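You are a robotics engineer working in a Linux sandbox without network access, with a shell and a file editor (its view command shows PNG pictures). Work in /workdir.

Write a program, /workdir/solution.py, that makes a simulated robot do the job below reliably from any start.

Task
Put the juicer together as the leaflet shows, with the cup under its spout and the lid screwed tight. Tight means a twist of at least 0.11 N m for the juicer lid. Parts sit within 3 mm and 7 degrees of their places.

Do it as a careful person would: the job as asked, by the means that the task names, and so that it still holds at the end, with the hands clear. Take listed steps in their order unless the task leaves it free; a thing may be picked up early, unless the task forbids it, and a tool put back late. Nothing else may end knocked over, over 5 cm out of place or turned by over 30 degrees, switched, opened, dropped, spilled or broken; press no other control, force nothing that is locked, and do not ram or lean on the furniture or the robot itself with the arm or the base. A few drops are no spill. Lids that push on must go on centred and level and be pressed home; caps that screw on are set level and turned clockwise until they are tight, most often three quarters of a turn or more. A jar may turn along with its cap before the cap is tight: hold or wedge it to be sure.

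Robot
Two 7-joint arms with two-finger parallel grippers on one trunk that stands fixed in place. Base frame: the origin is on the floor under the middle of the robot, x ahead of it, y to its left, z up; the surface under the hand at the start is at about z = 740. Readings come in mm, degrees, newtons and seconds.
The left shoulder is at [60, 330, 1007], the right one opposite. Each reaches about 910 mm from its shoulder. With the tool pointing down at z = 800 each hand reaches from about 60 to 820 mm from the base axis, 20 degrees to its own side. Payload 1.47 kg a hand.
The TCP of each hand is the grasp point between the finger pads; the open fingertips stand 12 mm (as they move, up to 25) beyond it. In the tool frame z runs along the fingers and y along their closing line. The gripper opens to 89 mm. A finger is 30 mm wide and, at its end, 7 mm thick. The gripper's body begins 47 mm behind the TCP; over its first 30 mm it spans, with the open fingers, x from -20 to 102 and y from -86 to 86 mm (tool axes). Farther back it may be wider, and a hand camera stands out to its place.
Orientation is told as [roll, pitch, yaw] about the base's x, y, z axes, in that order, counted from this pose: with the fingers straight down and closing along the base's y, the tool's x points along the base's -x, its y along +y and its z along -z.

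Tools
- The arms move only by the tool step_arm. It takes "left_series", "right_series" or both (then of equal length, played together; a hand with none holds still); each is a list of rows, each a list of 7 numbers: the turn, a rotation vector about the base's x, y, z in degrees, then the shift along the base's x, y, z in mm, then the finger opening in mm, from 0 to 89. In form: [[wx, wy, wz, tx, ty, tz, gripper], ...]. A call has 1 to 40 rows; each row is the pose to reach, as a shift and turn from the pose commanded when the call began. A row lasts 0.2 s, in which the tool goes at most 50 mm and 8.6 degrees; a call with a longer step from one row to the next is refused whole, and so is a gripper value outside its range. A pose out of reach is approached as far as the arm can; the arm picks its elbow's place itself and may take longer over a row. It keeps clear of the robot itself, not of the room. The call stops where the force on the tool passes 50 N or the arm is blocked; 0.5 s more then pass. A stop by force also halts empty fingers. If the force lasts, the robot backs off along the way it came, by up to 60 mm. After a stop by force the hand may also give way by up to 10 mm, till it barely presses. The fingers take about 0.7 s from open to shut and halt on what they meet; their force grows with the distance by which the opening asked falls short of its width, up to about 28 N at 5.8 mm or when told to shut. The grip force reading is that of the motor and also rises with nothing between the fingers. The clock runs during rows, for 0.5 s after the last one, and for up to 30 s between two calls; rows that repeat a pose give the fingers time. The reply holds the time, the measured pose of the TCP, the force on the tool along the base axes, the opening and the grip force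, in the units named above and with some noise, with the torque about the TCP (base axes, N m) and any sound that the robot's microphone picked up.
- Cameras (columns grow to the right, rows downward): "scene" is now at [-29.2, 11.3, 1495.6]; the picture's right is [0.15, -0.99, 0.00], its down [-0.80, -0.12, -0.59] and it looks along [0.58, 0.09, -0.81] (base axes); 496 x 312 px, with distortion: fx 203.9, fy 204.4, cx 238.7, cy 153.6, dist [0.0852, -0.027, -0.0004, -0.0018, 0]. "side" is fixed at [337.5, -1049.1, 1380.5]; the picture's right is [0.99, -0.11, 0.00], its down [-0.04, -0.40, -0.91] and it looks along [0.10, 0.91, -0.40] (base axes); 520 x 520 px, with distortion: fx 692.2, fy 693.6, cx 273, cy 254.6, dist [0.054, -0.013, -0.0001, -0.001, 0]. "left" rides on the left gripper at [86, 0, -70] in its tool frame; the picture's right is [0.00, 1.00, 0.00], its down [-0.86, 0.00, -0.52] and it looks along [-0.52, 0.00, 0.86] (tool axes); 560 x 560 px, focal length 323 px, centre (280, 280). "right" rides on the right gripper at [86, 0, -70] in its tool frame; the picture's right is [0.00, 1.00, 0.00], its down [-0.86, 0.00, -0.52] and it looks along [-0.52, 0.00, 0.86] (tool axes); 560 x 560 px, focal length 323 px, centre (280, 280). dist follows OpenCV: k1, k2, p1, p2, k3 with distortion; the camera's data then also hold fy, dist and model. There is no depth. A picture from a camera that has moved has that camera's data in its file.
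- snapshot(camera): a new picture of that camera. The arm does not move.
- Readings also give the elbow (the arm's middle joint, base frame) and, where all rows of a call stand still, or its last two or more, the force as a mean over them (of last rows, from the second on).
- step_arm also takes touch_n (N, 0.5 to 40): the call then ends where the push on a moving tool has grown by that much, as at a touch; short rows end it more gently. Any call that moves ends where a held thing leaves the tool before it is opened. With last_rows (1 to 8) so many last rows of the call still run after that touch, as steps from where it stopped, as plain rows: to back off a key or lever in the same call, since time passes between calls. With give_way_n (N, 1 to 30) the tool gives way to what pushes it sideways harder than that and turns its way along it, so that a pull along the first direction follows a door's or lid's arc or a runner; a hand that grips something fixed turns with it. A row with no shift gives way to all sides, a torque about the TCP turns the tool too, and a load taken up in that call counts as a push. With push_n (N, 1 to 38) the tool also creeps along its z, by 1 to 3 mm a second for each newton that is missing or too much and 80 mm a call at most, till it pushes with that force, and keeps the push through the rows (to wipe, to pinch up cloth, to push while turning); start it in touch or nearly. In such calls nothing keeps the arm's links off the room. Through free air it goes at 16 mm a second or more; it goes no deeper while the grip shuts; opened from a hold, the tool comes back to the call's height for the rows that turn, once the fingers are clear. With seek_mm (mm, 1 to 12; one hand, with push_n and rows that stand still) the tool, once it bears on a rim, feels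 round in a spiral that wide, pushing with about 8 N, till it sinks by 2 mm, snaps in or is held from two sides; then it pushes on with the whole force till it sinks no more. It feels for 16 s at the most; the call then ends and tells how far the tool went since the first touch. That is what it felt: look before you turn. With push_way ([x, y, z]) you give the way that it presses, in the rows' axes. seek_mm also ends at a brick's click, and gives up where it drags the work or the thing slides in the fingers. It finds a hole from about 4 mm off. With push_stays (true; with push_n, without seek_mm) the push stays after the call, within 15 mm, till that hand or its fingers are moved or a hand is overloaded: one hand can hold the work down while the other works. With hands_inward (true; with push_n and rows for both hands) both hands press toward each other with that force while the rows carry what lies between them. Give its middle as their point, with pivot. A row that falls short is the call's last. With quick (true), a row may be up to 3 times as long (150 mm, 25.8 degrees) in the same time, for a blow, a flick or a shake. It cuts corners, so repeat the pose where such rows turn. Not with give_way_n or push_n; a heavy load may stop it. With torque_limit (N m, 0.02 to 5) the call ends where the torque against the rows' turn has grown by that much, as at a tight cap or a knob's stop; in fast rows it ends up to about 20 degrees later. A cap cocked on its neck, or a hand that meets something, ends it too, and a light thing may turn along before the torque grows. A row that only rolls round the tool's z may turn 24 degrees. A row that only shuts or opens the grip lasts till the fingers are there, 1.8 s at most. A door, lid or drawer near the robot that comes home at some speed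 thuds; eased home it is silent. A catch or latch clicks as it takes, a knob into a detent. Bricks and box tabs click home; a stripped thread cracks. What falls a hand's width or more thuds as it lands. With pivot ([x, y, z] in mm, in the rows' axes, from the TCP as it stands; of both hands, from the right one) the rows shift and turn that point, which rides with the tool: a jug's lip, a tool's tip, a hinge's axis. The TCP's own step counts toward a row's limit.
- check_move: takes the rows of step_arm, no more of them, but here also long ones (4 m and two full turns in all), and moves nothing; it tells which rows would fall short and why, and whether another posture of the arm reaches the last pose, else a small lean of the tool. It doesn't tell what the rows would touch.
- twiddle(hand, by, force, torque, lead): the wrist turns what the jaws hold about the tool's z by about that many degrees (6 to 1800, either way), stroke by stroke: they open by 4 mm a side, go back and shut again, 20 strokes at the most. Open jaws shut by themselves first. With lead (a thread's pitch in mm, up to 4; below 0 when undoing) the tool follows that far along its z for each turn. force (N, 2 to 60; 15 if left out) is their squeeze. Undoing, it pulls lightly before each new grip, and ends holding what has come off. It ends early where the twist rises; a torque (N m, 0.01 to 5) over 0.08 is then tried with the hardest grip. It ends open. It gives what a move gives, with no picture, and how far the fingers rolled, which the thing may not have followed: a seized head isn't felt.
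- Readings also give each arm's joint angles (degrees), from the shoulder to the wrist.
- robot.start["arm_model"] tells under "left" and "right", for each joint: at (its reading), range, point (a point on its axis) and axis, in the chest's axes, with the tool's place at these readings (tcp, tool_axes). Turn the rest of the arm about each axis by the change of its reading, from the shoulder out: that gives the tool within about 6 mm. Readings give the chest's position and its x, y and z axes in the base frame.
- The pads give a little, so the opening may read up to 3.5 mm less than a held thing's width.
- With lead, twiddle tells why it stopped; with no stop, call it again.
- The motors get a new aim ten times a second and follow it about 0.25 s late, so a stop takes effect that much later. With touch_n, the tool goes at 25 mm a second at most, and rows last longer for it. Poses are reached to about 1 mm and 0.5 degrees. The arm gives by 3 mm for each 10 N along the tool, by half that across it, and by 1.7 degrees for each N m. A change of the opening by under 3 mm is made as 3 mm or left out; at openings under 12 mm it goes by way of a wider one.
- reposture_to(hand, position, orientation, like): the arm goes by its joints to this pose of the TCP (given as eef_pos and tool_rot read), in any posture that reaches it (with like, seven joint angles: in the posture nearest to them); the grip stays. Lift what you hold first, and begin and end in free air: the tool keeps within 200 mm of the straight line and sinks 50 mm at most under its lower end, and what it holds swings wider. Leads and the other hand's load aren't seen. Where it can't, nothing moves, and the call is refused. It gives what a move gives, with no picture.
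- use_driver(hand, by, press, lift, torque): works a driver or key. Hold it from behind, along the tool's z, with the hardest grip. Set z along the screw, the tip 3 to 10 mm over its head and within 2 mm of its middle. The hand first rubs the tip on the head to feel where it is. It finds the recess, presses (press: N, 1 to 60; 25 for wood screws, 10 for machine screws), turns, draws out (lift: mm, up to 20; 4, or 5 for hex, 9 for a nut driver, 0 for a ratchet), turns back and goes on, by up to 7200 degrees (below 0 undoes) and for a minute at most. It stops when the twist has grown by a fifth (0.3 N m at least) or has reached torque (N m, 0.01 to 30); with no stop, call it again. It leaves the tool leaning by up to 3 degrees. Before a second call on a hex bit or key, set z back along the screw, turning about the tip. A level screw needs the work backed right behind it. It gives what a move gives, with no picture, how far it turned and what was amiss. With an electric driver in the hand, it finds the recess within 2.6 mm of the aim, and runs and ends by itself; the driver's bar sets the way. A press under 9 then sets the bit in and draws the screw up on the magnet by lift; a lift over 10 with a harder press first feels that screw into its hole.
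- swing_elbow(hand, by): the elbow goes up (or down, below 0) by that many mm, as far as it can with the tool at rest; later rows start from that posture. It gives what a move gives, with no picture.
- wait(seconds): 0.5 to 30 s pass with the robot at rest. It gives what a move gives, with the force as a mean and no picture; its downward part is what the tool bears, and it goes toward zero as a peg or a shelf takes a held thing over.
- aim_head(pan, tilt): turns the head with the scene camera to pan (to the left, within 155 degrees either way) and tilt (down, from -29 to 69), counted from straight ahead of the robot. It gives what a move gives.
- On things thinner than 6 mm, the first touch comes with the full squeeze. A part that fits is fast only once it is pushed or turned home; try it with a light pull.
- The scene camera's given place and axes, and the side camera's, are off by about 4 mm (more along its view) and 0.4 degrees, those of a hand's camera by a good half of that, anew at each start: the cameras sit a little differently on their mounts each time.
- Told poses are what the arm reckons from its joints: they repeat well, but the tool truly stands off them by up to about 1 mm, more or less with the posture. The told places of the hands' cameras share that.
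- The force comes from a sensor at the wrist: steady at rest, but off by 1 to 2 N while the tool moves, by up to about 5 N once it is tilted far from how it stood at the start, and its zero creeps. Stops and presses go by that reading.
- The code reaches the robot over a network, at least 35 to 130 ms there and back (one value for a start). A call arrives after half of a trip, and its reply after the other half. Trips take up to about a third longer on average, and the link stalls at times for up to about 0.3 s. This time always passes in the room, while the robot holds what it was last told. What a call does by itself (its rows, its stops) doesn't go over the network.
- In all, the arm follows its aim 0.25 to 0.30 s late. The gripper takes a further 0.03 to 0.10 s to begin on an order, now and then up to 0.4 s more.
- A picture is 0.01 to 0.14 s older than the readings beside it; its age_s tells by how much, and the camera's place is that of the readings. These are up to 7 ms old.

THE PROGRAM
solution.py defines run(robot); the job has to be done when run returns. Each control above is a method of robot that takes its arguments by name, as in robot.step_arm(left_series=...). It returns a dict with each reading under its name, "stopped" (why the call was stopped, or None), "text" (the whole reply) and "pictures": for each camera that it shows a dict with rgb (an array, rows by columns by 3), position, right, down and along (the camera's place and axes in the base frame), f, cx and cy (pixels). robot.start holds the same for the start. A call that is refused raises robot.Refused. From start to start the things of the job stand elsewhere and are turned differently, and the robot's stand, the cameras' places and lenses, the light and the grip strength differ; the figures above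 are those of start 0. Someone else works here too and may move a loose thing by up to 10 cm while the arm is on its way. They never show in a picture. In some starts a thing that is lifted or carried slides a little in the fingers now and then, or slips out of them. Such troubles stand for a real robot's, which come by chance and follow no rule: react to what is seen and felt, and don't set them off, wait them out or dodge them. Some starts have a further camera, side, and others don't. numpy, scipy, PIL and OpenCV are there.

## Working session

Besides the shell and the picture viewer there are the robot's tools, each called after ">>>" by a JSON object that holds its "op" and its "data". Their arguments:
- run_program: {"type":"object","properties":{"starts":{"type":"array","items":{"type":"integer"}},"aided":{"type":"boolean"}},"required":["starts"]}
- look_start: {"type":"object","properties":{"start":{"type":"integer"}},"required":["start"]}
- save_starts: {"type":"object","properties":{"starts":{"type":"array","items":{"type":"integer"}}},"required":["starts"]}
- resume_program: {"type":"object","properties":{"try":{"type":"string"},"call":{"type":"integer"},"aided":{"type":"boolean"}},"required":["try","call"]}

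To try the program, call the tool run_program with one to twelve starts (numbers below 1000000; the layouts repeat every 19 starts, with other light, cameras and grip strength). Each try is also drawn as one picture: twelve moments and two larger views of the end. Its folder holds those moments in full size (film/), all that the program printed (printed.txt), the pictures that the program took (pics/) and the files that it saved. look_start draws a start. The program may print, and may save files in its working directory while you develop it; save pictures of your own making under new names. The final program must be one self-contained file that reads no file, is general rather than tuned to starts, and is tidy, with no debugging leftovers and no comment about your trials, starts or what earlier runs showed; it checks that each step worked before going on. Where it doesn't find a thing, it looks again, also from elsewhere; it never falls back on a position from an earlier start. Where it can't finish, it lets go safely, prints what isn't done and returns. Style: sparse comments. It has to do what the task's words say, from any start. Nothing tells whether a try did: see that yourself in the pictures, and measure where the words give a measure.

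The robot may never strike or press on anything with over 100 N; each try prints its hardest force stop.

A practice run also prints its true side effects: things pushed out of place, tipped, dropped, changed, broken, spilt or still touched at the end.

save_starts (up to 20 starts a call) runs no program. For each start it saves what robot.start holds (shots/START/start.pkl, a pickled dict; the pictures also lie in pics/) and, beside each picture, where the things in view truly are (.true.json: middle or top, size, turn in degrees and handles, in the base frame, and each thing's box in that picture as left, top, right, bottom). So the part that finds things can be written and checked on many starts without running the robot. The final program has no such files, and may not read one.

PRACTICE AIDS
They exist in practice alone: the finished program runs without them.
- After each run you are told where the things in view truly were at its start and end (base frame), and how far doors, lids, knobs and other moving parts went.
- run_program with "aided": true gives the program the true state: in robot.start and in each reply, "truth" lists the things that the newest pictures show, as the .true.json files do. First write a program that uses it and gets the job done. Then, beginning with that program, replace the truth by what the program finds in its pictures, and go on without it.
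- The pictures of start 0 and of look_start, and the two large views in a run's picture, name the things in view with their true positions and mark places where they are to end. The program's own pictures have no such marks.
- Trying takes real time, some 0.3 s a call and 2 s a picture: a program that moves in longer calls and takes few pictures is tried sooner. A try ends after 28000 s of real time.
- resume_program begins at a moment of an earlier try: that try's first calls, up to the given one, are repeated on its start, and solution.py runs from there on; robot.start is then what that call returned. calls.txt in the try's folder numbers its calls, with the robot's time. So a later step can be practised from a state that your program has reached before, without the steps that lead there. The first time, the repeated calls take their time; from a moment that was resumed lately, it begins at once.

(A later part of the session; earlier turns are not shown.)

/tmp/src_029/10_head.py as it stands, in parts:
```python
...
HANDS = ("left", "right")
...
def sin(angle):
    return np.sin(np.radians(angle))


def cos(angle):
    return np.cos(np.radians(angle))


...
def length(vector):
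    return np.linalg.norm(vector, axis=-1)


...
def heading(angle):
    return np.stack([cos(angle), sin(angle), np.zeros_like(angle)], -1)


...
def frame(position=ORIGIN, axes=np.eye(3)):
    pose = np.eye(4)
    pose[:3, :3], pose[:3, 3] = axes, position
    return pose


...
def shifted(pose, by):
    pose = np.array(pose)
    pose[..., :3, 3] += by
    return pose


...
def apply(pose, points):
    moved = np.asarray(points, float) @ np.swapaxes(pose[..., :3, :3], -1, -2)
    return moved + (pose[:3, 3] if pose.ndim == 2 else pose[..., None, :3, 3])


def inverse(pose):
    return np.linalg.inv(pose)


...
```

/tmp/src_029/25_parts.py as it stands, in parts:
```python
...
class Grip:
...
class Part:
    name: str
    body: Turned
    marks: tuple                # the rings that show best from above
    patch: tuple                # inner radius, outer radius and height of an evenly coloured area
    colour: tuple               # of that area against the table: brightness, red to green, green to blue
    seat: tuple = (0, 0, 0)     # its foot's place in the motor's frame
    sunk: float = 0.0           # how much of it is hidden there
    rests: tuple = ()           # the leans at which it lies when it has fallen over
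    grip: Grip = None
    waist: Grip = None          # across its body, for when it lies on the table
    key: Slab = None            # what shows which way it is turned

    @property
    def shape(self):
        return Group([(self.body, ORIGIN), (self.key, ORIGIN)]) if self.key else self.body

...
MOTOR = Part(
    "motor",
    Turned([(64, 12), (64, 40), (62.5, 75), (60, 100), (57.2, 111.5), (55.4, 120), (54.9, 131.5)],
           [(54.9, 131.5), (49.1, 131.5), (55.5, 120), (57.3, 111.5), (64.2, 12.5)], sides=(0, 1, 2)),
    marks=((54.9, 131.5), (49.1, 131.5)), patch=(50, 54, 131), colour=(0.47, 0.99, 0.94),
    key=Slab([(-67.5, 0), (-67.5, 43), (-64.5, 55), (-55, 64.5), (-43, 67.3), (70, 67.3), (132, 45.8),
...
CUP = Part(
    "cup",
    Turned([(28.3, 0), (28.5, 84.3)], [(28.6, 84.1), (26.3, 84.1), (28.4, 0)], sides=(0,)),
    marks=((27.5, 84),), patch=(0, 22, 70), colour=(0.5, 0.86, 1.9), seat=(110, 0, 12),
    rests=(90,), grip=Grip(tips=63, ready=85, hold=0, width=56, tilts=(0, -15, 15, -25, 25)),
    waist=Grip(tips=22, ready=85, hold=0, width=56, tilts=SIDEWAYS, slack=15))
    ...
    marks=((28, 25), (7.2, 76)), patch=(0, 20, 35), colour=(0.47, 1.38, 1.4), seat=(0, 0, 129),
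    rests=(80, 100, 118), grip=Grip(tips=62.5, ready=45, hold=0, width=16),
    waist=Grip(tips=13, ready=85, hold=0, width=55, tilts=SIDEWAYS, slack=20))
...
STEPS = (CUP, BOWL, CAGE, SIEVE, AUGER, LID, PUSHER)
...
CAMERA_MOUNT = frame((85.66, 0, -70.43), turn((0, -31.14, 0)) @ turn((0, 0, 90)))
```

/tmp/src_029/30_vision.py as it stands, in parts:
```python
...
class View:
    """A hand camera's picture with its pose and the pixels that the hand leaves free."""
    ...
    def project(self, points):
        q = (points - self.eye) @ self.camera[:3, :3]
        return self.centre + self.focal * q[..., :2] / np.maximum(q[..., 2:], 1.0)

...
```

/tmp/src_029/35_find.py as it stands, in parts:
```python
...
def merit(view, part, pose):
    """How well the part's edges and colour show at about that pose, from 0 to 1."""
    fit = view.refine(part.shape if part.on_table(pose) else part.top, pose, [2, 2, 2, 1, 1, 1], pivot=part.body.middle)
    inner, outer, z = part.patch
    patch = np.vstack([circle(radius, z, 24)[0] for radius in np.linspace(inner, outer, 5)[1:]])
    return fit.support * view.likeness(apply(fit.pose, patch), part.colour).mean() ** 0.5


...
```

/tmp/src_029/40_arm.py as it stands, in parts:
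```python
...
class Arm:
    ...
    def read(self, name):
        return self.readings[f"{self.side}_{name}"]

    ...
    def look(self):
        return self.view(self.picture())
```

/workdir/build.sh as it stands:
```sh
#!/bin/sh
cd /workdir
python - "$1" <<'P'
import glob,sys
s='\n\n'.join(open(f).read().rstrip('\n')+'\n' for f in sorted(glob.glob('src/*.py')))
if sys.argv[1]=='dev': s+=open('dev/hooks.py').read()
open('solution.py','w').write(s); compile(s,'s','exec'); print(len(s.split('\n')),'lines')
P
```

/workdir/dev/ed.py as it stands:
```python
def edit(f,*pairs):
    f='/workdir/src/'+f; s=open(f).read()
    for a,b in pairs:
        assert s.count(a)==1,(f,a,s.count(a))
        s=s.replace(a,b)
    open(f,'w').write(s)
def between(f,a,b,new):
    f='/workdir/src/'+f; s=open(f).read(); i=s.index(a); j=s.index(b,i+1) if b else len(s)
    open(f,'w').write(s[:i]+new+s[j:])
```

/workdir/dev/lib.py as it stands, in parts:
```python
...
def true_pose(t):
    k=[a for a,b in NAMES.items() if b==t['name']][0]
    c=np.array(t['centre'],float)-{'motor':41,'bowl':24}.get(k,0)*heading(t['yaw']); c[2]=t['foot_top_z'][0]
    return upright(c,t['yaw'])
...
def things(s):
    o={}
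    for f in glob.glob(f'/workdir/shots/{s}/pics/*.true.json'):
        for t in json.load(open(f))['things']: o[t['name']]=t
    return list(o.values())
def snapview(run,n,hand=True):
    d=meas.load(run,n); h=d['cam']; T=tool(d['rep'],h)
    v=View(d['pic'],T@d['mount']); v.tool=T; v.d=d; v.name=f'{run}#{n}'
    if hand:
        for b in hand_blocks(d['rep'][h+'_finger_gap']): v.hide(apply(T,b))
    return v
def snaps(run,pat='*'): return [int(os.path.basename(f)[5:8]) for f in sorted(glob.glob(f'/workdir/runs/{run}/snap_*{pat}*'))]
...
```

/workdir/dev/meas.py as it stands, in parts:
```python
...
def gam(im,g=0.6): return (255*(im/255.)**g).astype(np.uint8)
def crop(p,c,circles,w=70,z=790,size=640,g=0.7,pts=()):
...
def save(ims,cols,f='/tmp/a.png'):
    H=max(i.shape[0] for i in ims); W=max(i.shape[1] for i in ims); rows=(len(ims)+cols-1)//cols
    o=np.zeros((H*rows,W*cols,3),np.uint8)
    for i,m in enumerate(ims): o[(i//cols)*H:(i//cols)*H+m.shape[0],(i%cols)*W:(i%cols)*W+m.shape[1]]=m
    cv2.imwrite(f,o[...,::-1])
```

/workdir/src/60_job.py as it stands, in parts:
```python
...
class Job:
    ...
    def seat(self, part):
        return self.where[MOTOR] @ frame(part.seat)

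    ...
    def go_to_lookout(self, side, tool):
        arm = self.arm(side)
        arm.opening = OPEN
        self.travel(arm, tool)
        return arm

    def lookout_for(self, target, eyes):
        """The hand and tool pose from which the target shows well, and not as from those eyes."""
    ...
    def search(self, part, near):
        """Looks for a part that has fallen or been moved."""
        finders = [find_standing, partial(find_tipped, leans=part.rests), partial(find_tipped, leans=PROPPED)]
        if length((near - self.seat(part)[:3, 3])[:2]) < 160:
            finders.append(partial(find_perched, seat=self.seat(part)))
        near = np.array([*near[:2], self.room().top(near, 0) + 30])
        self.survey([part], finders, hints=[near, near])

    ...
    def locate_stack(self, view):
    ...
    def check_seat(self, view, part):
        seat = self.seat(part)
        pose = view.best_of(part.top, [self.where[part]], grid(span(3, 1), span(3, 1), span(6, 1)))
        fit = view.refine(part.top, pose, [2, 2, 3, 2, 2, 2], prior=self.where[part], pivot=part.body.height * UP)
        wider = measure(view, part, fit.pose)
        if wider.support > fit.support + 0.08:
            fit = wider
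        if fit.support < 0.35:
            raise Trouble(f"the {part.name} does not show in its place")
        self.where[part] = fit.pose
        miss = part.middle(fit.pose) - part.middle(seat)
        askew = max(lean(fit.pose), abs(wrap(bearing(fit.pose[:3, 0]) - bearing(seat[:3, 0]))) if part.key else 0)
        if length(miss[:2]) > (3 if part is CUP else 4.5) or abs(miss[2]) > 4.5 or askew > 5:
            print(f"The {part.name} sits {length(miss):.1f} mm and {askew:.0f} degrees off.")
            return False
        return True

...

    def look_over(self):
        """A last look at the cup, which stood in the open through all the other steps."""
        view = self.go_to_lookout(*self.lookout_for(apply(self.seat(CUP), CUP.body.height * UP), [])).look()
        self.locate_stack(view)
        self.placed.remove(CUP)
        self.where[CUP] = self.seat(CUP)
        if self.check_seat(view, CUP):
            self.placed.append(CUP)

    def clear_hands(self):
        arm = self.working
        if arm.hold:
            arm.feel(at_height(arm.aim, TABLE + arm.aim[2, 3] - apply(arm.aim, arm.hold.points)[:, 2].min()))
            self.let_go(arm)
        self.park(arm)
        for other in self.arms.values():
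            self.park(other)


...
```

```bash
cd /workdir && python - <<'P'
import re,glob,numpy as np,collections
D=collections.defaultdict(list)
for f in sorted(glob.glob('runs/02[2-9]*/log.txt')+glob.glob('runs/03*/log.txt')):
    part=None
    for l in open(f):
        m=re.search(r'PICK (\w+)',l)
        if m: part=m.group(1)
        m=re.search(r'(seated|NOT SEATED) #(\d+) sup ([\d.]+)/\d+ \[([^]]*)\] err \[([^]]*)\] lean ([\d.]+)/(\d+)',l)
        if m:
            a=np.array(m.group(4).split(),float);e=np.array(m.group(5).split(),float)
            if m.group(1)!='seated': print(f[5:-8],part,l.strip()[:150])
            D[part].append([np.hypot(*a[:2]),a[2],np.hypot(*e[:2]),e[2],float(m.group(6)),float(m.group(3))])
np.set_printoptions(precision=1,suppress=True,linewidth=200)
for p,v in D.items():
    v=np.array(v); print(p,len(v),'miss xy',np.percentile(v[:,0],[50,90,100]),'z',np.percentile(v[:,1],[0,5,50,95,100]),'lean',np.percentile(v[:,4],[50,90,100]),'sup',np.percentile(v[:,5]*100,[0,10,50]))
P
python - <<'P'
exec(open('/workdir/dev/lib.py').read())
ims=[]
for r,n in (('030_start11',68),('030_start14',62),('030_start15',42),('030_start2',51)):
    v=snapview(r,n); ims.append(meas.gam(v.rgb.astype(np.uint8),.7)[::-1,::-1])
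from PIL import Image
Image.fromarray(np.vstack([np.hstack(ims[:2]),np.hstack(ims[2:])])).save('/tmp/a.png')
P
```

```text
024_start3 bowl [71 111s]   !! NOT SEATED #13 sup 0.54/347 [-2.3  0.9 -1.8] err [-2.2  0.7 -0.3] lean 0.7/0 dyaw -1.6 TRUE [1.  0.2] [860.0, 944.0]
024_start3 bowl [96 142s]   !! NOT SEATED #18 sup 0.47/346 [ 0.8 -2.9  5.2] err [ 2.5 -4.1 -1. ] lean 3.9/7 dyaw -5.9 TRUE [-2.8 -0.9] [858.0, 962.0]
024_start3 bowl [150 220s]   !! NOT SEATED #29 sup 0.45/350 [-2.3 -0.3 -0.7] err [ 0.2 -1.2 -7. ] lean 4.1/7 dyaw -6.4 TRUE [-2.7 -1.3] [858.0, 962.0]
024_start3 bowl [185 264s]   !! NOT SEATED #36 sup 0.56/350 [ 0.  -1.3  3.9] err [ 1.1 -1.1 -1.9] lean 4.2/7 dyaw -12.0 TRUE [-3.  -1.6] [858.0, 961.0]
025_start0 cup [164 378s]   !! NOT SEATED #30 sup 0.92/161 [ 4.8 -0.8  2.9] err [1.8 0.1 2.4] lean 1.6/0 TRUE [ 0.4 -0.9] [752.0, 837.0]
028_start12 auger [250 548s]   !! NOT SEATED #49 sup 0.73/101 [0.3 1.8 5.9] err [1.1 4.2 5.7] lean 0.6/0 TRUE [-1. -1.] [869.0, 945.0]
029_start1 auger [317 717s]   !! NOT SEATED #60 sup 0.77/101 [-0.7  0.9 -5.4] err [-1.2 -0.  -4.2] lean 1.8/0 TRUE [-0.4  1.3] [869.0, 945.0]
030_start11 pusher [358 693s]   !! NOT SEATED #68 sup 0.69/152 [-19.6 -20.2 -13.9] err [-11.9  -8.8 -15.1] lean 15.8/0 TRUE [-0.6 -0.4] [752.0, 837.0]
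030_start14 pusher [312 586s]   !! NOT SEATED #62 sup 0.75/150 [0.6 3.9 1.5] err [ 0.2 -0.1  2.5] lean 0.9/0 TRUE [ 0.4 -0.2] [752.0, 837.0]
030_start4 auger [155 268s]   !! NOT SEATED #30 sup 0.78/103 [-1.7 -1.9  5.8] err [-2.3 -2.   6.4] lean 1.0/0 TRUE [0.8 0.6] [869.0, 945.0]
cup 70 miss xy [1.2 2.1 4.9] z [-0.8  0.2  1.1  2.4  2.9] lean [0.6 1.  1.9] sup [59.  83.9 89. ]
bowl 70 miss xy [1.3 1.9 3. ] z [-2.7 -2.1 -1.2 -0.   5.2] lean [0.8 1.1 4.2] sup [45.  57.8 67. ]
cage 65 miss xy [0.6 1.  2.4] z [-0.5 -0.3  0.1  0.4  0.6] lean [0.5 0.7 1. ] sup [70. 77. 84.]
sieve 65 miss xy [0.4 0.8 1.2] z [-0.4  0.2  0.6  1.1  1.1] lean [0.2 0.4 0.5] sup [72. 79. 85.]
auger 62 miss xy [1.5 3.5 4.2] z [-5.4 -2.   0.6  3.4  5.9] lean [1.2 2.5 2.7] sup [65.  74.1 80. ]
lid 57 miss xy [1.  1.9 2.5] z [-2.6 -1.4  0.3  1.   1.2] lean [0.2 0.5 0.9] sup [51.  58.6 69. ]
pusher 65 miss xy [ 0.9  2.1 28.1] z [-13.9  -1.1   0.4   1.6   2.5] lean [ 0.6  1.1 15.8] sup [55.  65.4 72. ]
```

View /tmp/a.png

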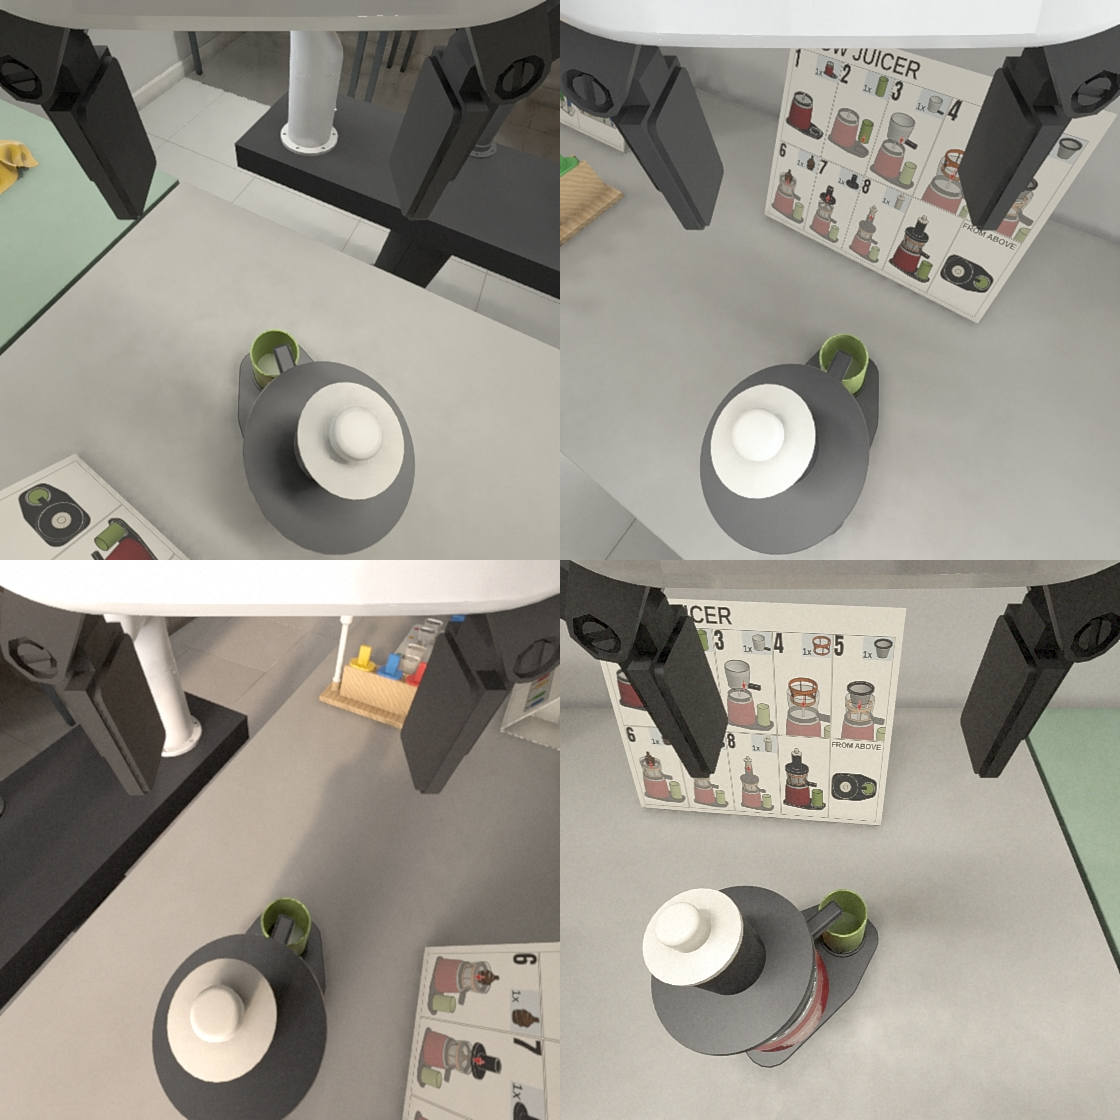

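```bash
cd /workdir && python - <<'P'
exec(open('/workdir/dev/lib.py').read())
np.set_printoptions(precision=2,suppress=True,linewidth=200)
for s in (2,4,7,9,11,14,15,18):
    r=f'030_start{s}'; n=snaps(r)[-1]; v=snapview(r,n)
    class R: start={}
    j=Job.__new__(Job); j.where={MOTOR:v.d['where']['motor']}; j.placed=list(STEPS); before=j.seat(CUP)
    j.locate_stack(v); seat=j.seat(CUP)
    print(s, 'before %.2f after %.2f'%(merit(v,CUP,before),merit(v,CUP,seat)), [np.array([merit(v,CUP,shifted(seat,d*heading(a))) for a in (0,90,180,270)]) for d in (8,20)])
P
```

```text
2 before 0.40 after 0.40 [array([0.16, 0.16, 0.3 , 0.27], dtype=float32), array([0.19, 0.14, 0.25, 0.15], dtype=float32)]
4 before 0.22 after 0.23 [array([0.13, 0.15, 0.12, 0.13], dtype=float32), array([0.13, 0.07, 0.08, 0.17], dtype=float32)]
7 before 0.64 after 0.64 [array([0.41, 0.41, 0.31, 0.41], dtype=float32), array([0.17, 0.27, 0.2 , 0.22], dtype=float32)]
9 before 0.53 after 0.53 [array([0.27, 0.39, 0.25, 0.29], dtype=float32), array([0.1 , 0.19, 0.2 , 0.14], dtype=float32)]
11 before 0.32 after 0.32 [array([0.19, 0.13, 0.26, 0.29], dtype=float32), array([0.15, 0.07, 0.09, 0.16], dtype=float32)]
14 before 0.41 after 0.40 [array([0.31, 0.39, 0.17, 0.14], dtype=float32), array([0.13, 0.21, 0.12, 0.13], dtype=float32)]
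15 before 0.25 after 0.25 [array([0.14, 0.25, 0.12, 0.14], dtype=float32), array([0.17, 0.18, 0.12, 0.07], dtype=float32)]
18 before 0.36 after 0.36 [array([0.29, 0.19, 0.26, 0.13], dtype=float32), array([0.34, 0.15, 0.2 , 0.12], dtype=float32)]
```

```bash
cd /workdir && python - <<'P'
exec(open('dev/ed.py').read())
between('60_job.py','    def look_over(self):','    def clear_hands','''    def look_over(self):
        """A last look at the cup, from its own side: it stood in the open through all the other steps."""
        eyes = [apply(self.where[MOTOR], (-50, 0, 460))]
        self.placed.remove(CUP)
        for _ in range(2):
            view = self.go_to_lookout(*self.lookout_for(apply(self.seat(CUP), (40, 0, 0)), eyes)).look()
            self.locate_stack(view)
            self.where[CUP] = self.seat(CUP)
            if self.check_seat(view, CUP):
                return self.placed.append(CUP)
            eyes.append(view.eye)

''')
edit('60_job.py',
("""        if length(miss[:2]) > (3 if part is CUP else 4.5) or abs(miss[2]) > 4.5 or askew > 5:
""","""        if length(miss[:2]) > part.leeway[0] or abs(miss[2]) > part.leeway[1] or askew > 5:
"""))
edit('25_parts.py',
("""    rests: tuple = ()  ""","""    leeway: tuple = (4.5, 4.5)  # how far off it may seem there, sideways and in height
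    rests: tuple = ()  """),
("""    rests=(90,), grip=Grip(tips=63,""","""    leeway=(3, 4.5), rests=(90,), grip=Grip(tips=63,"""),
("""    rests=(80, 100, 118), grip""","""    leeway=(7, 9), rests=(80, 100, 118), grip"""))
P
./build.sh dev; awk 'length>120{print FILENAME": "FNR": "length}' src/*.py
python - <<'P'
exec(open('/workdir/dev/lib.py').read())
np.set_printoptions(precision=0,suppress=True,linewidth=200)
from types import SimpleNamespace as NS
for s in range(19):
    m=[true_pose(t) for t in things(s) if t['name']=='juicer motor'][0]
    j=Job.__new__(Job); j.where={MOTOR:m,CUP:m@frame(CUP.seat)}; j.placed=list(STEPS[1:]); j.places=[]
    j.arms={h:NS(roll=0,side=h) for h in HANDS}; j.working=j.arms['right']
    eyes=[apply(m,(-50,0,460))]; o=[]
    for _ in range(2):
        side,tool=j.lookout_for(apply(j.seat(CUP),(40,0,0)),eyes); e=apply(tool,CAMERA_MOUNT[:3,3]); eyes.append(e)
        v=View(dict(f=323,cx=280,cy=280,rgb=np.zeros((560,560,3))),tool@CAMERA_MOUNT)
        o.append((side[0],apply(inverse(m),e)[:2],v.project(apply(m,(110,0,96))),v.project(apply(m,(0,0,280)))))
    print(s,*o)
P
```

```text
1626 lines
0 ('l', array([119., 140.]), array([303., 220.]), array([174., 345.])) ('r', array([ -91., -202.]), array([176., 297.]), array([237., 393.]))
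1 ('r', array([ -15., -223.]), array([257., 301.]), array([366., 388.])) ('l', array([111., 118.]), array([318., 197.]), array([199., 330.]))
2 ('r', array([174., 113.]), array([246., 209.]), array([ 74., 325.])) ('r', array([236., -77.]), array([302., 227.]), array([399., 400.]))
3 ('r', array([  46., -173.]), array([233., 249.]), array([349., 350.])) ('l', array([ 99., 141.]), array([293., 222.]), array([147., 322.]))
4 ('r', array([  44., -157.]), array([170., 201.]), array([244., 341.])) ('l', array([ 25., 194.]), array([360., 257.]), array([269., 373.]))
5 ('l', array([127., 145.]), array([298., 226.]), array([167., 352.])) ('r', array([  13., -169.]), array([164., 221.]), array([238., 346.]))
6 ('l', array([199., 106.]), array([254., 219.]), array([113., 364.])) ('l', array([131., -85.]), array([295., 176.]), array([483., 256.]))
7 ('r', array([ 156., -116.]), array([315., 204.]), array([502., 298.])) ('r', array([144., 116.]), array([245., 200.]), array([ 50., 278.]))
8 ('r', array([ 83., 155.]), array([295., 235.]), array([153., 330.])) ('l', array([ 156., -116.]), array([315., 204.]), array([502., 298.]))
9 ('r', array([207., -99.]), array([301., 220.]), array([426., 376.])) ('r', array([127., 107.]), array([258., 193.]), array([ 68., 265.]))
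10 ('r', array([ 141., -119.]), array([321., 201.]), array([526., 266.])) ('r', array([238.,  77.]), array([235., 222.]), array([107., 384.]))
11 ('r', array([132., 114.]), array([245., 197.]), array([ 43., 257.])) ('r', array([ 168., -114.]), array([314., 208.]), array([491., 317.]))
12 ('r', array([ 164., -141.]), array([325., 223.]), array([513., 319.])) ('r', array([239.,  35.]), array([196., 184.]), array([ 17., 329.]))
13 ('r', array([ 124., -113.]), array([314., 195.]), array([520., 242.])) ('r', array([116., 111.]), array([246., 192.]), array([ 38., 226.]))
14 ('r', array([ 108., -147.]), array([230., 218.]), array([335., 356.])) ('l', array([132., 135.]), array([276., 220.]), array([121., 329.]))
15 ('r', array([165., 125.]), array([256., 217.]), array([ 94., 336.])) ('l', array([ 126., -113.]), array([314., 195.]), array([519., 246.]))
16 ('r', array([132., 173.]), array([289., 248.]), array([158., 373.])) ('l', array([ 128., -114.]), array([314., 196.]), array([518., 250.]))
17 ('r', array([ 245., -181.]), array([268., 283.]), array([350., 449.])) ('r', array([  69., -141.]), array([402., 157.]), array([648., -32.]))
18 ('r', array([162., 117.]), array([250., 209.]), array([ 74., 316.])) ('r', array([159., -81.]), array([293., 183.]), array([448., 312.]))
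```

```bash
cd /workdir && ./build.sh final && python - <<'P'
import ast,re
s=open('solution.py').read(); t=ast.parse(s)
names=[]
for n in ast.walk(t):
    if isinstance(n,(ast.FunctionDef,ast.ClassDef)): names.append(n.name)
for n in t.body:
    if isinstance(n,ast.Assign):
        for x in ast.walk(n):
            if isinstance(x,ast.Name) and isinstance(x.ctx,ast.Store): names.append(x.id)
    if isinstance(n,(ast.Import,ast.ImportFrom)): names+=[a.asname or a.name for a in n.names]
print('unused:',[n for n in set(names) if len(re.findall(r'\b'+n+r'\b',s))<2 and not n.startswith('__')])
print('truth' in s, 'open(' in s)
P
```

```text
1545 lines
unused: []
False False
```

>>> {"op": "run_program", "data": {"starts": [200,201,202,203,204,205,206,207,208,209]}}

```text
start 200: the program ran to its end; ended at 467 s after 250 calls; force stops 0; side effects: none; picture: runs/031_start200/film.png
truly, at the start (base frame, mm): juicer motor middle [604.0, 83.0, 816.0], turned -112.0 degrees; juice cup middle [617.0, -264.0, 782.0], turned -42.0 degrees; juicer bowl middle [653.0, 359.0, 782.0], turned 138.0 degrees; wiper cage middle [432.0, 214.0, 768.0], turned -92.0 degrees; juicer sieve middle [583.0, -121.0, 774.0], turned -175.0 degrees; juicer auger middle [491.0, 359.0, 778.0], turned -139.0 degrees; food pusher middle [480.0, -159.0, 786.0], turned -88.0 degrees; juicer lid middle [407.0, -46.0, 783.0], turned -174.0 degrees
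truly, at the end (base frame, mm): juicer motor middle [602.0, 83.0, 816.0], turned -113.0 degrees; juice cup middle [575.0, 18.0, 794.0], turned -16.0 degrees; juicer bowl middle [609.0, 99.0, 902.0], turned -115.0 degrees; wiper cage middle [620.0, 121.0, 893.0], turned -97.0 degrees; juicer sieve middle [619.0, 121.0, 899.0], turned -160.0 degrees; juicer auger middle [619.0, 120.0, 907.0], turned -163.0 degrees; food pusher middle [620.0, 120.0, 1001.0], turned -41.0 degrees; juicer lid middle [619.0, 121.0, 977.0], turned -58.0 degrees; carrying handle middle [395.0, 685.0, 830.0], turned -90.0 degrees; lolly stick middle [445.0, 685.0, 809.0], turned -90.0 degrees; lolly stick middle [505.0, 685.0, 809.0], turned -90.0 degrees; lolly stick middle [565.0, 685.0, 809.0], turned -90.0 degrees
The juicer is assembled and its lid is tight.

start 201: the program ran to its end; ended at 416 s after 233 calls; force stops 0; side effects: none; picture: runs/031_start201/film.png
truly, at the start (base frame, mm): juicer motor middle [597.0, -76.0, 816.0], turned -129.0 degrees; juice cup middle [648.0, -416.0, 782.0], turned -9.0 degrees; juicer bowl middle [515.0, 160.0, 782.0], turned -169.0 degrees; wiper cage middle [401.0, 2.0, 768.0], turned 85.0 degrees; juicer sieve middle [654.0, -294.0, 774.0], turned -116.0 degrees; juicer auger middle [440.0, 336.0, 778.0], turned -45.0 degrees; food pusher middle [534.0, -395.0, 786.0], turned -105.0 degrees; juicer lid middle [382.0, -159.0, 783.0], turned -4.0 degrees
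truly, at the end (base frame, mm): juicer motor middle [597.0, -76.0, 816.0], turned -129.0 degrees; juice cup middle [555.0, -130.0, 794.0], turned 12.0 degrees; juicer bowl middle [608.0, -63.0, 902.0], turned -130.0 degrees; wiper cage middle [623.0, -45.0, 893.0], turned 55.0 degrees; juicer sieve middle [624.0, -45.0, 899.0], turned -96.0 degrees; juicer auger middle [624.0, -45.0, 907.0], turned -96.0 degrees; food pusher middle [625.0, -44.0, 1001.0], turned -144.0 degrees; juicer lid middle [624.0, -45.0, 977.0], turned 85.0 degrees; carrying handle middle [395.0, 535.0, 830.0], turned -90.0 degrees; lolly stick middle [445.0, 535.0, 809.0], turned -90.0 degrees; lolly stick middle [505.0, 535.0, 809.0], turned -90.0 degrees; lolly stick middle [565.0, 535.0, 809.0], turned -90.0 degrees; stick holder middle [520.0, 535.0, 780.0], turned -90.0 degrees; lolly stick middle [625.0, 535.0, 809.0], turned -90.0 degrees
The juicer is assembled and its lid is tight.

start 202: the program ran to its end; ended at 379 s after 226 calls; force stops 0; side effects: none; picture: runs/031_start202/film.png
truly, at the start (base frame, mm): juicer motor middle [613.0, 71.0, 816.0], turned -90.0 degrees; juice cup middle [476.0, -7.0, 782.0], turned -1.0 degrees; juicer bowl middle [570.0, 315.0, 782.0], turned -136.0 degrees; wiper cage middle [373.0, 378.0, 768.0], turned -55.0 degrees; juicer sieve middle [603.0, -131.0, 774.0], turned 58.0 degrees; juicer auger middle [344.0, 95.0, 778.0], turned 178.0 degrees; food pusher middle [436.0, 170.0, 786.0], turned -10.0 degrees; juicer lid middle [422.0, -157.0, 783.0], turned -88.0 degrees
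truly, at the end (base frame, mm): juicer motor middle [613.0, 71.0, 816.0], turned -90.0 degrees; juice cup middle [613.0, 2.0, 794.0], turned -1.0 degrees; juicer bowl middle [613.0, 87.0, 902.0], turned -90.0 degrees; wiper cage middle [613.0, 111.0, 893.0], turned -73.0 degrees; juicer sieve middle [613.0, 111.0, 899.0], turned 90.0 degrees; juicer auger middle [612.0, 112.0, 907.0], turned -161.0 degrees; food pusher middle [612.0, 110.0, 1001.0], turned -10.0 degrees; juicer lid middle [613.0, 111.0, 977.0], turned 13.0 degrees; carrying handle middle [345.0, 685.0, 830.0], turned -90.0 degrees; lolly stick middle [395.0, 685.0, 809.0], turned -90.0 degrees; lolly stick middle [455.0, 685.0, 809.0], turned -90.0 degrees; lolly stick middle [515.0, 685.0, 809.0], turned -90.0 degrees; napkin middle [467.0, -691.0, 757.0], its own corners [[493.0, -604.0, 741.0], [493.0, -728.0, 756.0], [501.0, -843.0, 741.0], [374.0, -628.0, 741.0]], 35% lying open; lolly stick middle [575.0, 685.0, 809.0], turned -90.0 degrees; stick holder middle [470.0, 685.0, 780.0], turned -90.0 degrees
The juicer is assembled and its lid is tight.

start 203: the program ran to its end; ended at 369 s after 209 calls; force stops 0; side effects: none; picture: runs/031_start203/film.png
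truly, at the start (base frame, mm): juicer motor middle [501.0, -38.0, 816.0], turned -167.0 degrees; juice cup middle [602.0, -413.0, 782.0], turned 34.0 degrees; juicer bowl middle [627.0, 241.0, 782.0], turned -171.0 degrees; wiper cage middle [407.0, 207.0, 768.0], turned 134.0 degrees; juicer sieve middle [572.0, -292.0, 774.0], turned -174.0 degrees; juicer auger middle [368.0, 346.0, 778.0], turned 100.0 degrees; food pusher middle [374.0, -343.0, 786.0], turned -133.0 degrees; juicer lid middle [370.0, -216.0, 783.0], turned -90.0 degrees
truly, at the end (base frame, mm): juicer motor middle [501.0, -38.0, 816.0], turned -167.0 degrees; juice cup middle [434.0, -53.0, 794.0], turned 70.0 degrees; juicer bowl middle [517.0, -32.0, 902.0], turned -168.0 degrees; wiper cage middle [540.0, -27.0, 893.0], turned 117.0 degrees; juicer sieve middle [540.0, -27.0, 899.0], turned -151.0 degrees; juicer auger middle [541.0, -28.0, 907.0], turned 63.0 degrees; food pusher middle [541.0, -27.0, 1001.0], turned -99.0 degrees; juicer lid middle [540.0, -27.0, 977.0], turned 33.0 degrees; carrying handle middle [345.0, 585.0, 830.0], turned -90.0 degrees; lolly stick middle [395.0, 585.0, 809.0], turned -90.0 degrees; lolly stick middle [455.0, 585.0, 809.0], turned -90.0 degrees; lolly stick middle [515.0, 585.0, 809.0], turned -90.0 degrees; stick holder middle [470.0, 585.0, 780.0], turned -90.0 degrees; lolly stick middle [575.0, 585.0, 809.0], turned -90.0 degrees
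The juicer is assembled and its lid is tight.

start 204: the program ran to its end; ended at 435 s after 232 calls; force stops 0; side effects: none; picture: runs/031_start204/film.png
truly, at the start (base frame, mm): juicer motor middle [504.0, 32.0, 816.0], turned 7.0 degrees; juice cup middle [552.0, -321.0, 782.0], turned 22.0 degrees; juicer bowl middle [509.0, 422.0, 782.0], turned 82.0 degrees; wiper cage middle [406.0, 232.0, 768.0], turned 170.0 degrees; juicer sieve middle [631.0, -169.0, 774.0], turned 15.0 degrees; juicer auger middle [671.0, 39.0, 778.0], turned -175.0 degrees; food pusher middle [440.0, -124.0, 786.0], turned -99.0 degrees; juicer lid middle [419.0, -266.0, 783.0], turned 4.0 degrees
truly, at the end (base frame, mm): juicer motor middle [504.0, 31.0, 816.0], turned 6.0 degrees; juice cup middle [573.0, 39.0, 794.0], turned -12.0 degrees; juicer bowl middle [487.0, 30.0, 902.0], turned 5.0 degrees; wiper cage middle [463.0, 29.0, 893.0], turned 147.0 degrees; juicer sieve middle [463.0, 28.0, 899.0], turned 31.0 degrees; juicer auger middle [463.0, 27.0, 907.0], turned -179.0 degrees; food pusher middle [464.0, 28.0, 1001.0], turned -82.0 degrees; juicer lid middle [463.0, 28.0, 977.0], turned 130.0 degrees; carrying handle middle [395.0, 635.0, 830.0], turned -90.0 degrees; lolly stick middle [445.0, 635.0, 809.0], turned -90.0 degrees; lolly stick middle [505.0, 635.0, 809.0], turned -90.0 degrees; lolly stick middle [565.0, 635.0, 809.0], turned -90.0 degrees; stick holder middle [520.0, 635.0, 780.0], turned -90.0 degrees
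Setback: the cup is not where it was.
The juicer is assembled and its lid is tight.

start 205: the program ran to its end; ended at 504 s after 255 calls; force stops 0; side effects: none; picture: runs/031_start205/film.png
truly, at the start (base frame, mm): juicer motor middle [491.0, 9.0, 816.0], turned 102.0 degrees; juice cup middle [563.0, -327.0, 782.0], turned 93.0 degrees; juicer bowl middle [489.0, 265.0, 782.0], turned 128.0 degrees; wiper cage middle [310.0, -22.0, 768.0], turned -161.0 degrees; juicer sieve middle [574.0, -196.0, 774.0], turned -82.0 degrees; juicer auger middle [273.0, 228.0, 778.0], turned -175.0 degrees; food pusher middle [458.0, -225.0, 786.0], turned -138.0 degrees; juicer lid middle [303.0, -251.0, 783.0], turned -4.0 degrees
truly, at the end (base frame, mm): juicer motor middle [492.0, 9.0, 816.0], turned 102.0 degrees; juice cup middle [477.0, 77.0, 794.0], turned 84.0 degrees; juicer bowl middle [494.0, -7.0, 902.0], turned 102.0 degrees; wiper cage middle [499.0, -30.0, 893.0], turned -147.0 degrees; juicer sieve middle [499.0, -30.0, 899.0], turned -68.0 degrees; juicer auger middle [499.0, -31.0, 907.0], turned 149.0 degrees; food pusher middle [500.0, -31.0, 1001.0], turned -125.0 degrees; juicer lid middle [499.0, -30.0, 977.0], turned 120.0 degrees; carrying handle middle [295.0, 635.0, 830.0], turned -90.0 degrees; lolly stick middle [345.0, 635.0, 809.0], turned -90.0 degrees; lolly stick middle [405.0, 635.0, 809.0], turned -90.0 degrees; lolly stick middle [465.0, 635.0, 809.0], turned -90.0 degrees; lolly stick middle [525.0, 635.0, 809.0], turned -90.0 degrees; stick holder middle [420.0, 635.0, 780.0], turned -90.0 degrees
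Setback: the bowl slipped out of the fingers.
The juicer is assembled and its lid is tight.

start 206: the program ran to its end; ended at 400 s after 221 calls; force stops 0; side effects: none; picture: runs/031_start206/film.png
truly, at the start (base frame, mm): juicer motor middle [565.0, 17.0, 816.0], turned 101.0 degrees; juice cup middle [475.0, -158.0, 782.0], turned 174.0 degrees; juicer bowl middle [606.0, 239.0, 782.0], turned -86.0 degrees; wiper cage middle [400.0, 315.0, 768.0], turned 88.0 degrees; juicer sieve middle [595.0, -265.0, 774.0], turned 163.0 degrees; juicer auger middle [415.0, 441.0, 778.0], turned 88.0 degrees; food pusher middle [332.0, -21.0, 786.0], turned -161.0 degrees; juicer lid middle [341.0, -168.0, 783.0], turned 10.0 degrees
truly, at the end (base frame, mm): juicer motor middle [566.0, 17.0, 816.0], turned 101.0 degrees; juice cup middle [552.0, 86.0, 794.0], turned 175.0 degrees; juicer bowl middle [568.0, 1.0, 902.0], turned 100.0 degrees; wiper cage middle [572.0, -23.0, 893.0], turned 59.0 degrees; juicer sieve middle [572.0, -23.0, 899.0], turned 173.0 degrees; juicer auger middle [573.0, -23.0, 907.0], turned 39.0 degrees; food pusher middle [572.0, -22.0, 1001.0], turned -147.0 degrees; juicer lid middle [572.0, -23.0, 977.0], turned 101.0 degrees; carrying handle middle [345.0, 635.0, 830.0], turned -90.0 degrees; lolly stick middle [395.0, 635.0, 809.0], turned -90.0 degrees; lolly stick middle [455.0, 635.0, 809.0], turned -90.0 degrees; lolly stick middle [515.0, 635.0, 809.0], turned -90.0 degrees; stick holder middle [470.0, 635.0, 780.0], turned -90.0 degrees; lolly stick middle [575.0, 635.0, 809.0], turned -90.0 degrees
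The juicer is assembled and its lid is tight.

start 207: the program ran to its end; ended at 591 s after 295 calls; force stops 0; side effects: none; picture: runs/031_start207/film.png
truly, at the start (base frame, mm): juicer motor middle [611.0, 140.0, 816.0], turned -71.0 degrees; juice cup middle [454.0, -102.0, 782.0], turned 91.0 degrees; juicer bowl middle [532.0, 529.0, 782.0], turned 117.0 degrees; wiper cage middle [398.0, 207.0, 768.0], turned -61.0 degrees; juicer sieve middle [577.0, -75.0, 774.0], turned 169.0 degrees; juicer auger middle [407.0, 366.0, 778.0], turned -128.0 degrees; food pusher middle [693.0, -198.0, 786.0], turned 11.0 degrees; juicer lid middle [398.0, 52.0, 783.0], turned 83.0 degrees
truly, at the end (base frame, mm): juicer motor middle [610.0, 140.0, 816.0], turned -71.0 degrees; juice cup middle [634.0, 75.0, 794.0], turned 101.0 degrees; juicer bowl middle [605.0, 156.0, 902.0], turned -71.0 degrees; wiper cage middle [598.0, 179.0, 893.0], turned -50.0 degrees; juicer sieve middle [598.0, 178.0, 899.0], turned -161.0 degrees; juicer auger middle [597.0, 179.0, 907.0], turned -145.0 degrees; food pusher middle [598.0, 178.0, 1001.0], turned 70.0 degrees; juicer lid middle [598.0, 178.0, 977.0], turned -161.0 degrees; carrying handle middle [395.0, 735.0, 830.0], turned -90.0 degrees; lolly stick middle [445.0, 735.0, 809.0], turned -90.0 degrees; lolly stick middle [505.0, 735.0, 809.0], turned -90.0 degrees; napkin middle [517.0, -641.0, 757.0], its own corners [[543.0, -554.0, 741.0], [543.0, -678.0, 756.0], [551.0, -792.0, 741.0], [424.0, -578.0, 741.0]], 35% lying open
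Setback: the bowl slipped out of the fingers.
Setback: the lid slipped out of the fingers.
The juicer is assembled and its lid is tight.

start 208: the program ran to its end; ended at 347 s after 210 calls; force stops 0; side effects: none; picture: runs/031_start208/film.png
truly, at the start (base frame, mm): juicer motor middle [344.0, 85.0, 816.0], turned 98.0 degrees; juice cup middle [601.0, -235.0, 782.0], turned 90.0 degrees; juicer bowl middle [534.0, 250.0, 782.0], turned 75.0 degrees; wiper cage middle [341.0, 298.0, 768.0], turned -81.0 degrees; juicer sieve middle [495.0, -84.0, 774.0], turned 2.0 degrees; juicer auger middle [349.0, 445.0, 778.0], turned -22.0 degrees; food pusher middle [496.0, -213.0, 786.0], turned 11.0 degrees; juicer lid middle [278.0, -182.0, 783.0], turned 168.0 degrees; juicer leaflet middle [737.0, 158.0, 873.0], turned -93.0 degrees
truly, at the end (base frame, mm): juicer motor middle [344.0, 85.0, 816.0], turned 98.0 degrees; juice cup middle [335.0, 152.0, 794.0], turned 91.0 degrees; juicer bowl middle [346.0, 68.0, 902.0], turned 97.0 degrees; wiper cage middle [348.0, 44.0, 893.0], turned -113.0 degrees; juicer sieve middle [349.0, 44.0, 899.0], turned 10.0 degrees; juicer auger middle [349.0, 45.0, 907.0], turned -83.0 degrees; food pusher middle [348.0, 44.0, 1001.0], turned 49.0 degrees; juicer lid middle [348.0, 44.0, 977.0], turned -85.0 degrees; carrying handle middle [295.0, 685.0, 830.0], turned -90.0 degrees; lolly stick middle [345.0, 685.0, 809.0], turned -90.0 degrees; lolly stick middle [405.0, 685.0, 809.0], turned -90.0 degrees; lolly stick middle [465.0, 685.0, 809.0], turned -90.0 degrees; lolly stick middle [525.0, 685.0, 809.0], turned -90.0 degrees; stick holder middle [420.0, 685.0, 780.0], turned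 -90.0 degrees; napkin middle [417.0, -691.0, 757.0], its own corners [[443.0, -604.0, 741.0], [443.0, -728.0, 756.0], [451.0, -843.0, 741.0], [324.0, -628.0, 741.0]], 35% lying open
The juicer is assembled and its lid is tight.

start 209: the program ran to its end; ended at 429 s after 234 calls; force stops 0; side effects: none; picture: runs/031_start209/film.png
truly, at the start (base frame, mm): juicer motor middle [583.0, 166.0, 816.0], turned 15.0 degrees; juice cup middle [530.0, -259.0, 782.0], turned -52.0 degrees; juicer bowl middle [576.0, 374.0, 782.0], turned -98.0 degrees; wiper cage middle [389.0, 101.0, 768.0], turned -178.0 degrees; juicer sieve middle [640.0, -125.0, 774.0], turned -145.0 degrees; juicer auger middle [363.0, 249.0, 778.0], turned 169.0 degrees; food pusher middle [384.0, -33.0, 786.0], turned -19.0 degrees; juicer lid middle [373.0, -218.0, 783.0], turned -33.0 degrees
truly, at the end (base frame, mm): juicer motor middle [583.0, 166.0, 816.0], turned 15.0 degrees; juice cup middle [651.0, 183.0, 794.0], turned -137.0 degrees; juicer bowl middle [567.0, 163.0, 902.0], turned 15.0 degrees; wiper cage middle [544.0, 157.0, 893.0], turned -164.0 degrees; juicer sieve middle [544.0, 156.0, 899.0], turned -110.0 degrees; juicer auger middle [544.0, 156.0, 907.0], turned 153.0 degrees; food pusher middle [545.0, 157.0, 1001.0], turned 16.0 degrees; juicer lid middle [544.0, 156.0, 977.0], turned 101.0 degrees; carrying handle middle [395.0, 685.0, 830.0], turned -90.0 degrees; lolly stick middle [445.0, 685.0, 809.0], turned -90.0 degrees; lolly stick middle [505.0, 685.0, 809.0], turned -90.0 degrees; lolly stick middle [565.0, 685.0, 809.0], turned -90.0 degrees
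The juicer is assembled and its lid is tight.
```

```bash
cd /workdir && ls runs/031_start207 runs/031_start207/film; cat runs/031_start207/printed.txt; tail -3 runs/031_start207/calls.txt; cp solution.py /tmp/solution_031.py; cp -r src /tmp/src_031
```

```text
runs/031_start207:
calls.txt
film
film.png
pics
printed.txt
solution.py

runs/031_start207/film:
00_0s.png
01_34s.png
02_53s.png
03_77s.png
04_95s.png
05_161s.png
06_204s.png
07_268s.png
08_316s.png
09_411s.png
10_491s.png
11_591s.png
Setback: the bowl slipped out of the fingers.
Setback: the lid slipped out of the fingers.
The juicer is assembled and its lid is tight.
293 585.5 s snapshot
294 589.6 s step_arm
295 591.1 s reposture_to
```

View /workdir/runs/031_start207/film.png

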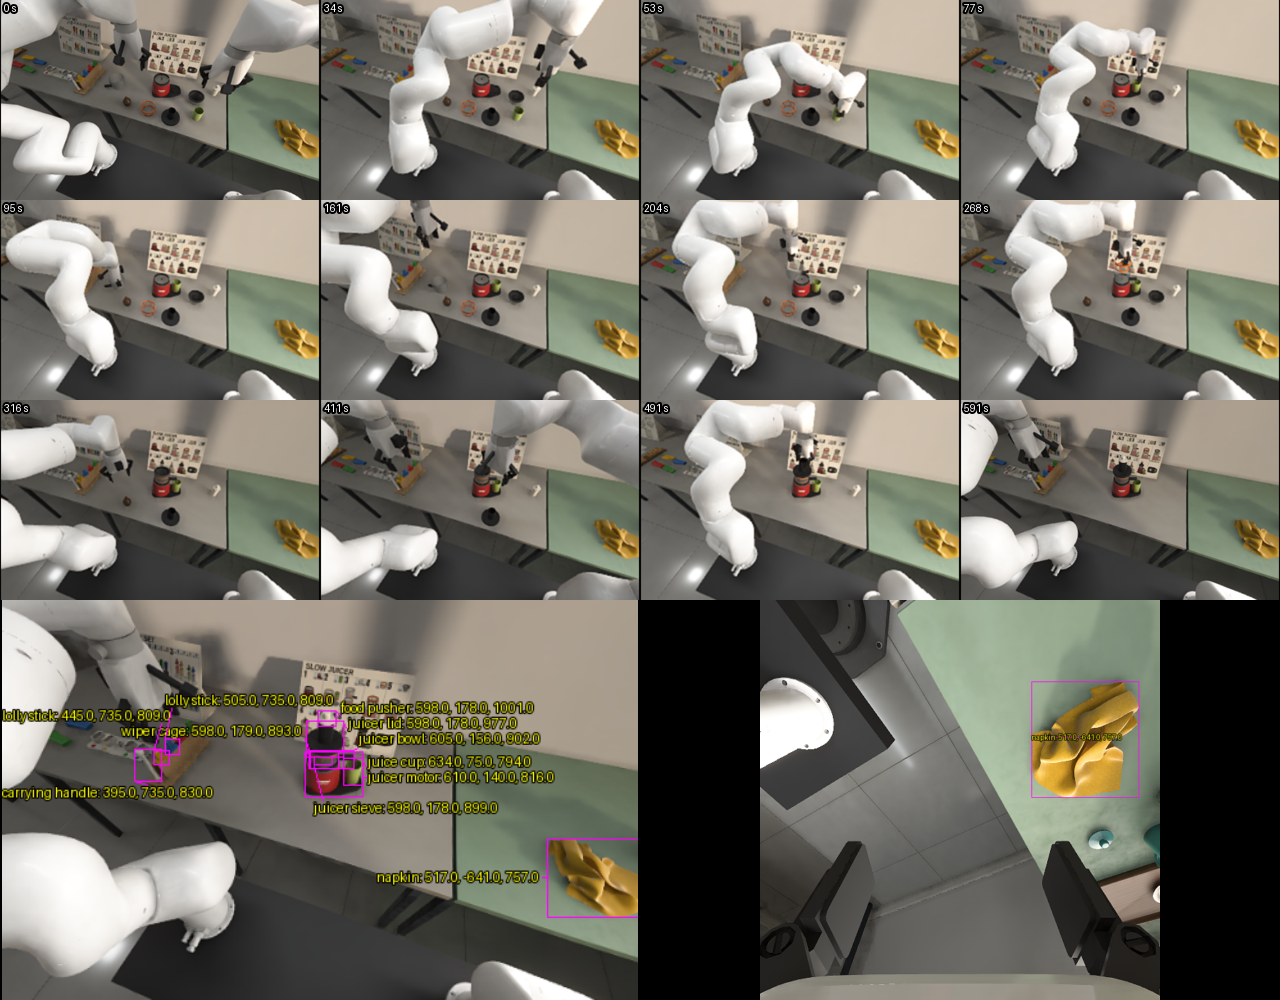

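```bash
cd /workdir && cat > dev/judge.py <<'P'
import sys,numpy as np
# each row: start, motor x y yaw, cup x y z, bowl x y z yaw, then x y z of cage, sieve, auger, pusher, lid
for l in sys.stdin:
    v=np.array(l.split(),float)
    if not len(v): continue
    u=lambda a:np.array([np.cos(np.radians(a)),np.sin(np.radians(a))])
    ax=v[1:3]-41*u(v[3]); cup=v[4:6]-ax-110*u(v[3]); bowl=v[7:9]-24*u(v[10])-ax; rest=v[11:].reshape(5,3)
    print(int(v[0]),'cup %.1f'%np.hypot(*cup),'bowl %.1f yaw %+.0f'%(np.hypot(*bowl),(v[10]-v[3]+180)%360-180),'others',np.hypot(*(rest[:,:2]-ax).T).round(1),'dz',np.r_[v[6],v[9],rest[:,2]]-[794,902,893,899,907,1001,977])
P
python dev/judge.py <<'E'
200 602 83 -113 575 18 794 609 99 902 -115 620 121 893 619 121 899 619 120 907 620 120 1001 619 121 977
201 597 -76 -129 555 -130 794 608 -63 902 -130 623 -45 893 624 -45 899 624 -45 907 625 -44 1001 624 -45 977
202 613 71 -90 613 2 794 613 87 902 -90 613 111 893 613 111 899 612 112 907 612 110 1001 613 111 977
203 501 -38 -167 434 -53 794 517 -32 902 -168 540 -27 893 540 -27 899 541 -28 907 541 -27 1001 540 -27 977
204 504 31 6 573 39 794 487 30 902 5 463 29 893 463 28 899 463 27 907 464 28 1001 463 28 977
205 492 9 102 477 77 794 494 -7 902 102 499 -30 893 499 -30 899 499 -31 907 500 -31 1001 499 -30 977
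206 566 17 101 552 86 794 568 1 902 100 572 -23 893 572 -23 899 573 -23 907 572 -22 1001 572 -23 977
207 610 140 -71 634 75 794 605 156 902 -71 598 179 893 598 178 899 597 179 907 598 178 1001 598 178 977
208 344 85 98 335 152 794 346 68 902 97 348 44 893 349 44 899 349 45 907 348 44 1001 348 44 977
209 583 166 15 651 183 794 567 163 902 15 544 157 893 544 156 899 544 156 907 545 157 1001 544 156 977
E
cat > dev/ends.py <<'P'
import sys,glob
from PIL import Image,ImageDraw
ds=sorted(glob.glob(f'/workdir/runs/{sys.argv[1]}_start*')); W=330; n=4
m=Image.new('RGB',(W*n,W*((len(ds)+n-1)//n)))
for i,d in enumerate(ds):
    f=sorted(glob.glob(d+'/pics/*.png'))[-1]; im=Image.open(f).convert('RGB').crop((40,40,520,520)).resize((W,W),Image.LANCZOS)
    ImageDraw.Draw(im).text((4,4),d.split('start')[1],fill=(255,255,0)); m.paste(im,(i%n*W,i//n*W))
m.save('/tmp/ends.png')
P
python dev/ends.py 031
```

```text
200 cup 1.5 bowl 1.1 yaw -2 others [2.  1.  1.2 2.1 1. ] dz [0. 0. 0. 0. 0. 0. 0.]
201 cup 1.5 bowl 0.8 yaw -1 others [0.9 1.5 1.5 2.2 1.5] dz [0. 0. 0. 0. 0. 0. 0.]
202 cup 0.0 bowl 1.0 yaw +0 others [1.  1.  1.  2.2 1. ] dz [0. 0. 0. 0. 0. 0. 0.]
203 cup 0.6 bowl 1.8 yaw -1 others [2.  2.  0.8 1.8 2. ] dz [0. 0. 0. 0. 0. 0. 0.]
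204 cup 0.9 bowl 1.2 yaw -1 others [2.3 1.3 0.4 1.5 1.3] dz [0. 0. 0. 0. 0. 0. 0.]
205 cup 0.8 bowl 1.7 yaw +0 others [1.9 1.9 1.5 0.5 1.9] dz [0. 0. 0. 0. 0. 0. 0.]
206 cup 1.5 bowl 1.8 yaw -1 others [1.8 1.8 0.9 2.2 1.8] dz [0. 0. 0. 0. 0. 0. 0.]
207 cup 1.6 bowl 0.5 yaw +0 others [1.4 1.6 0.4 1.6 1.6] dz [0. 0. 0. 0. 0. 0. 0.]
208 cup 1.5 bowl 0.8 yaw -1 others [1.8 0.8 0.9 1.8 1.8] dz [0. 0. 0. 0. 0. 0. 0.]
209 cup 1.6 bowl 1.5 yaw +0 others [1.7 0.9 0.9 2.3 0.9] dz [0. 0. 0. 0. 0. 0. 0.]
```

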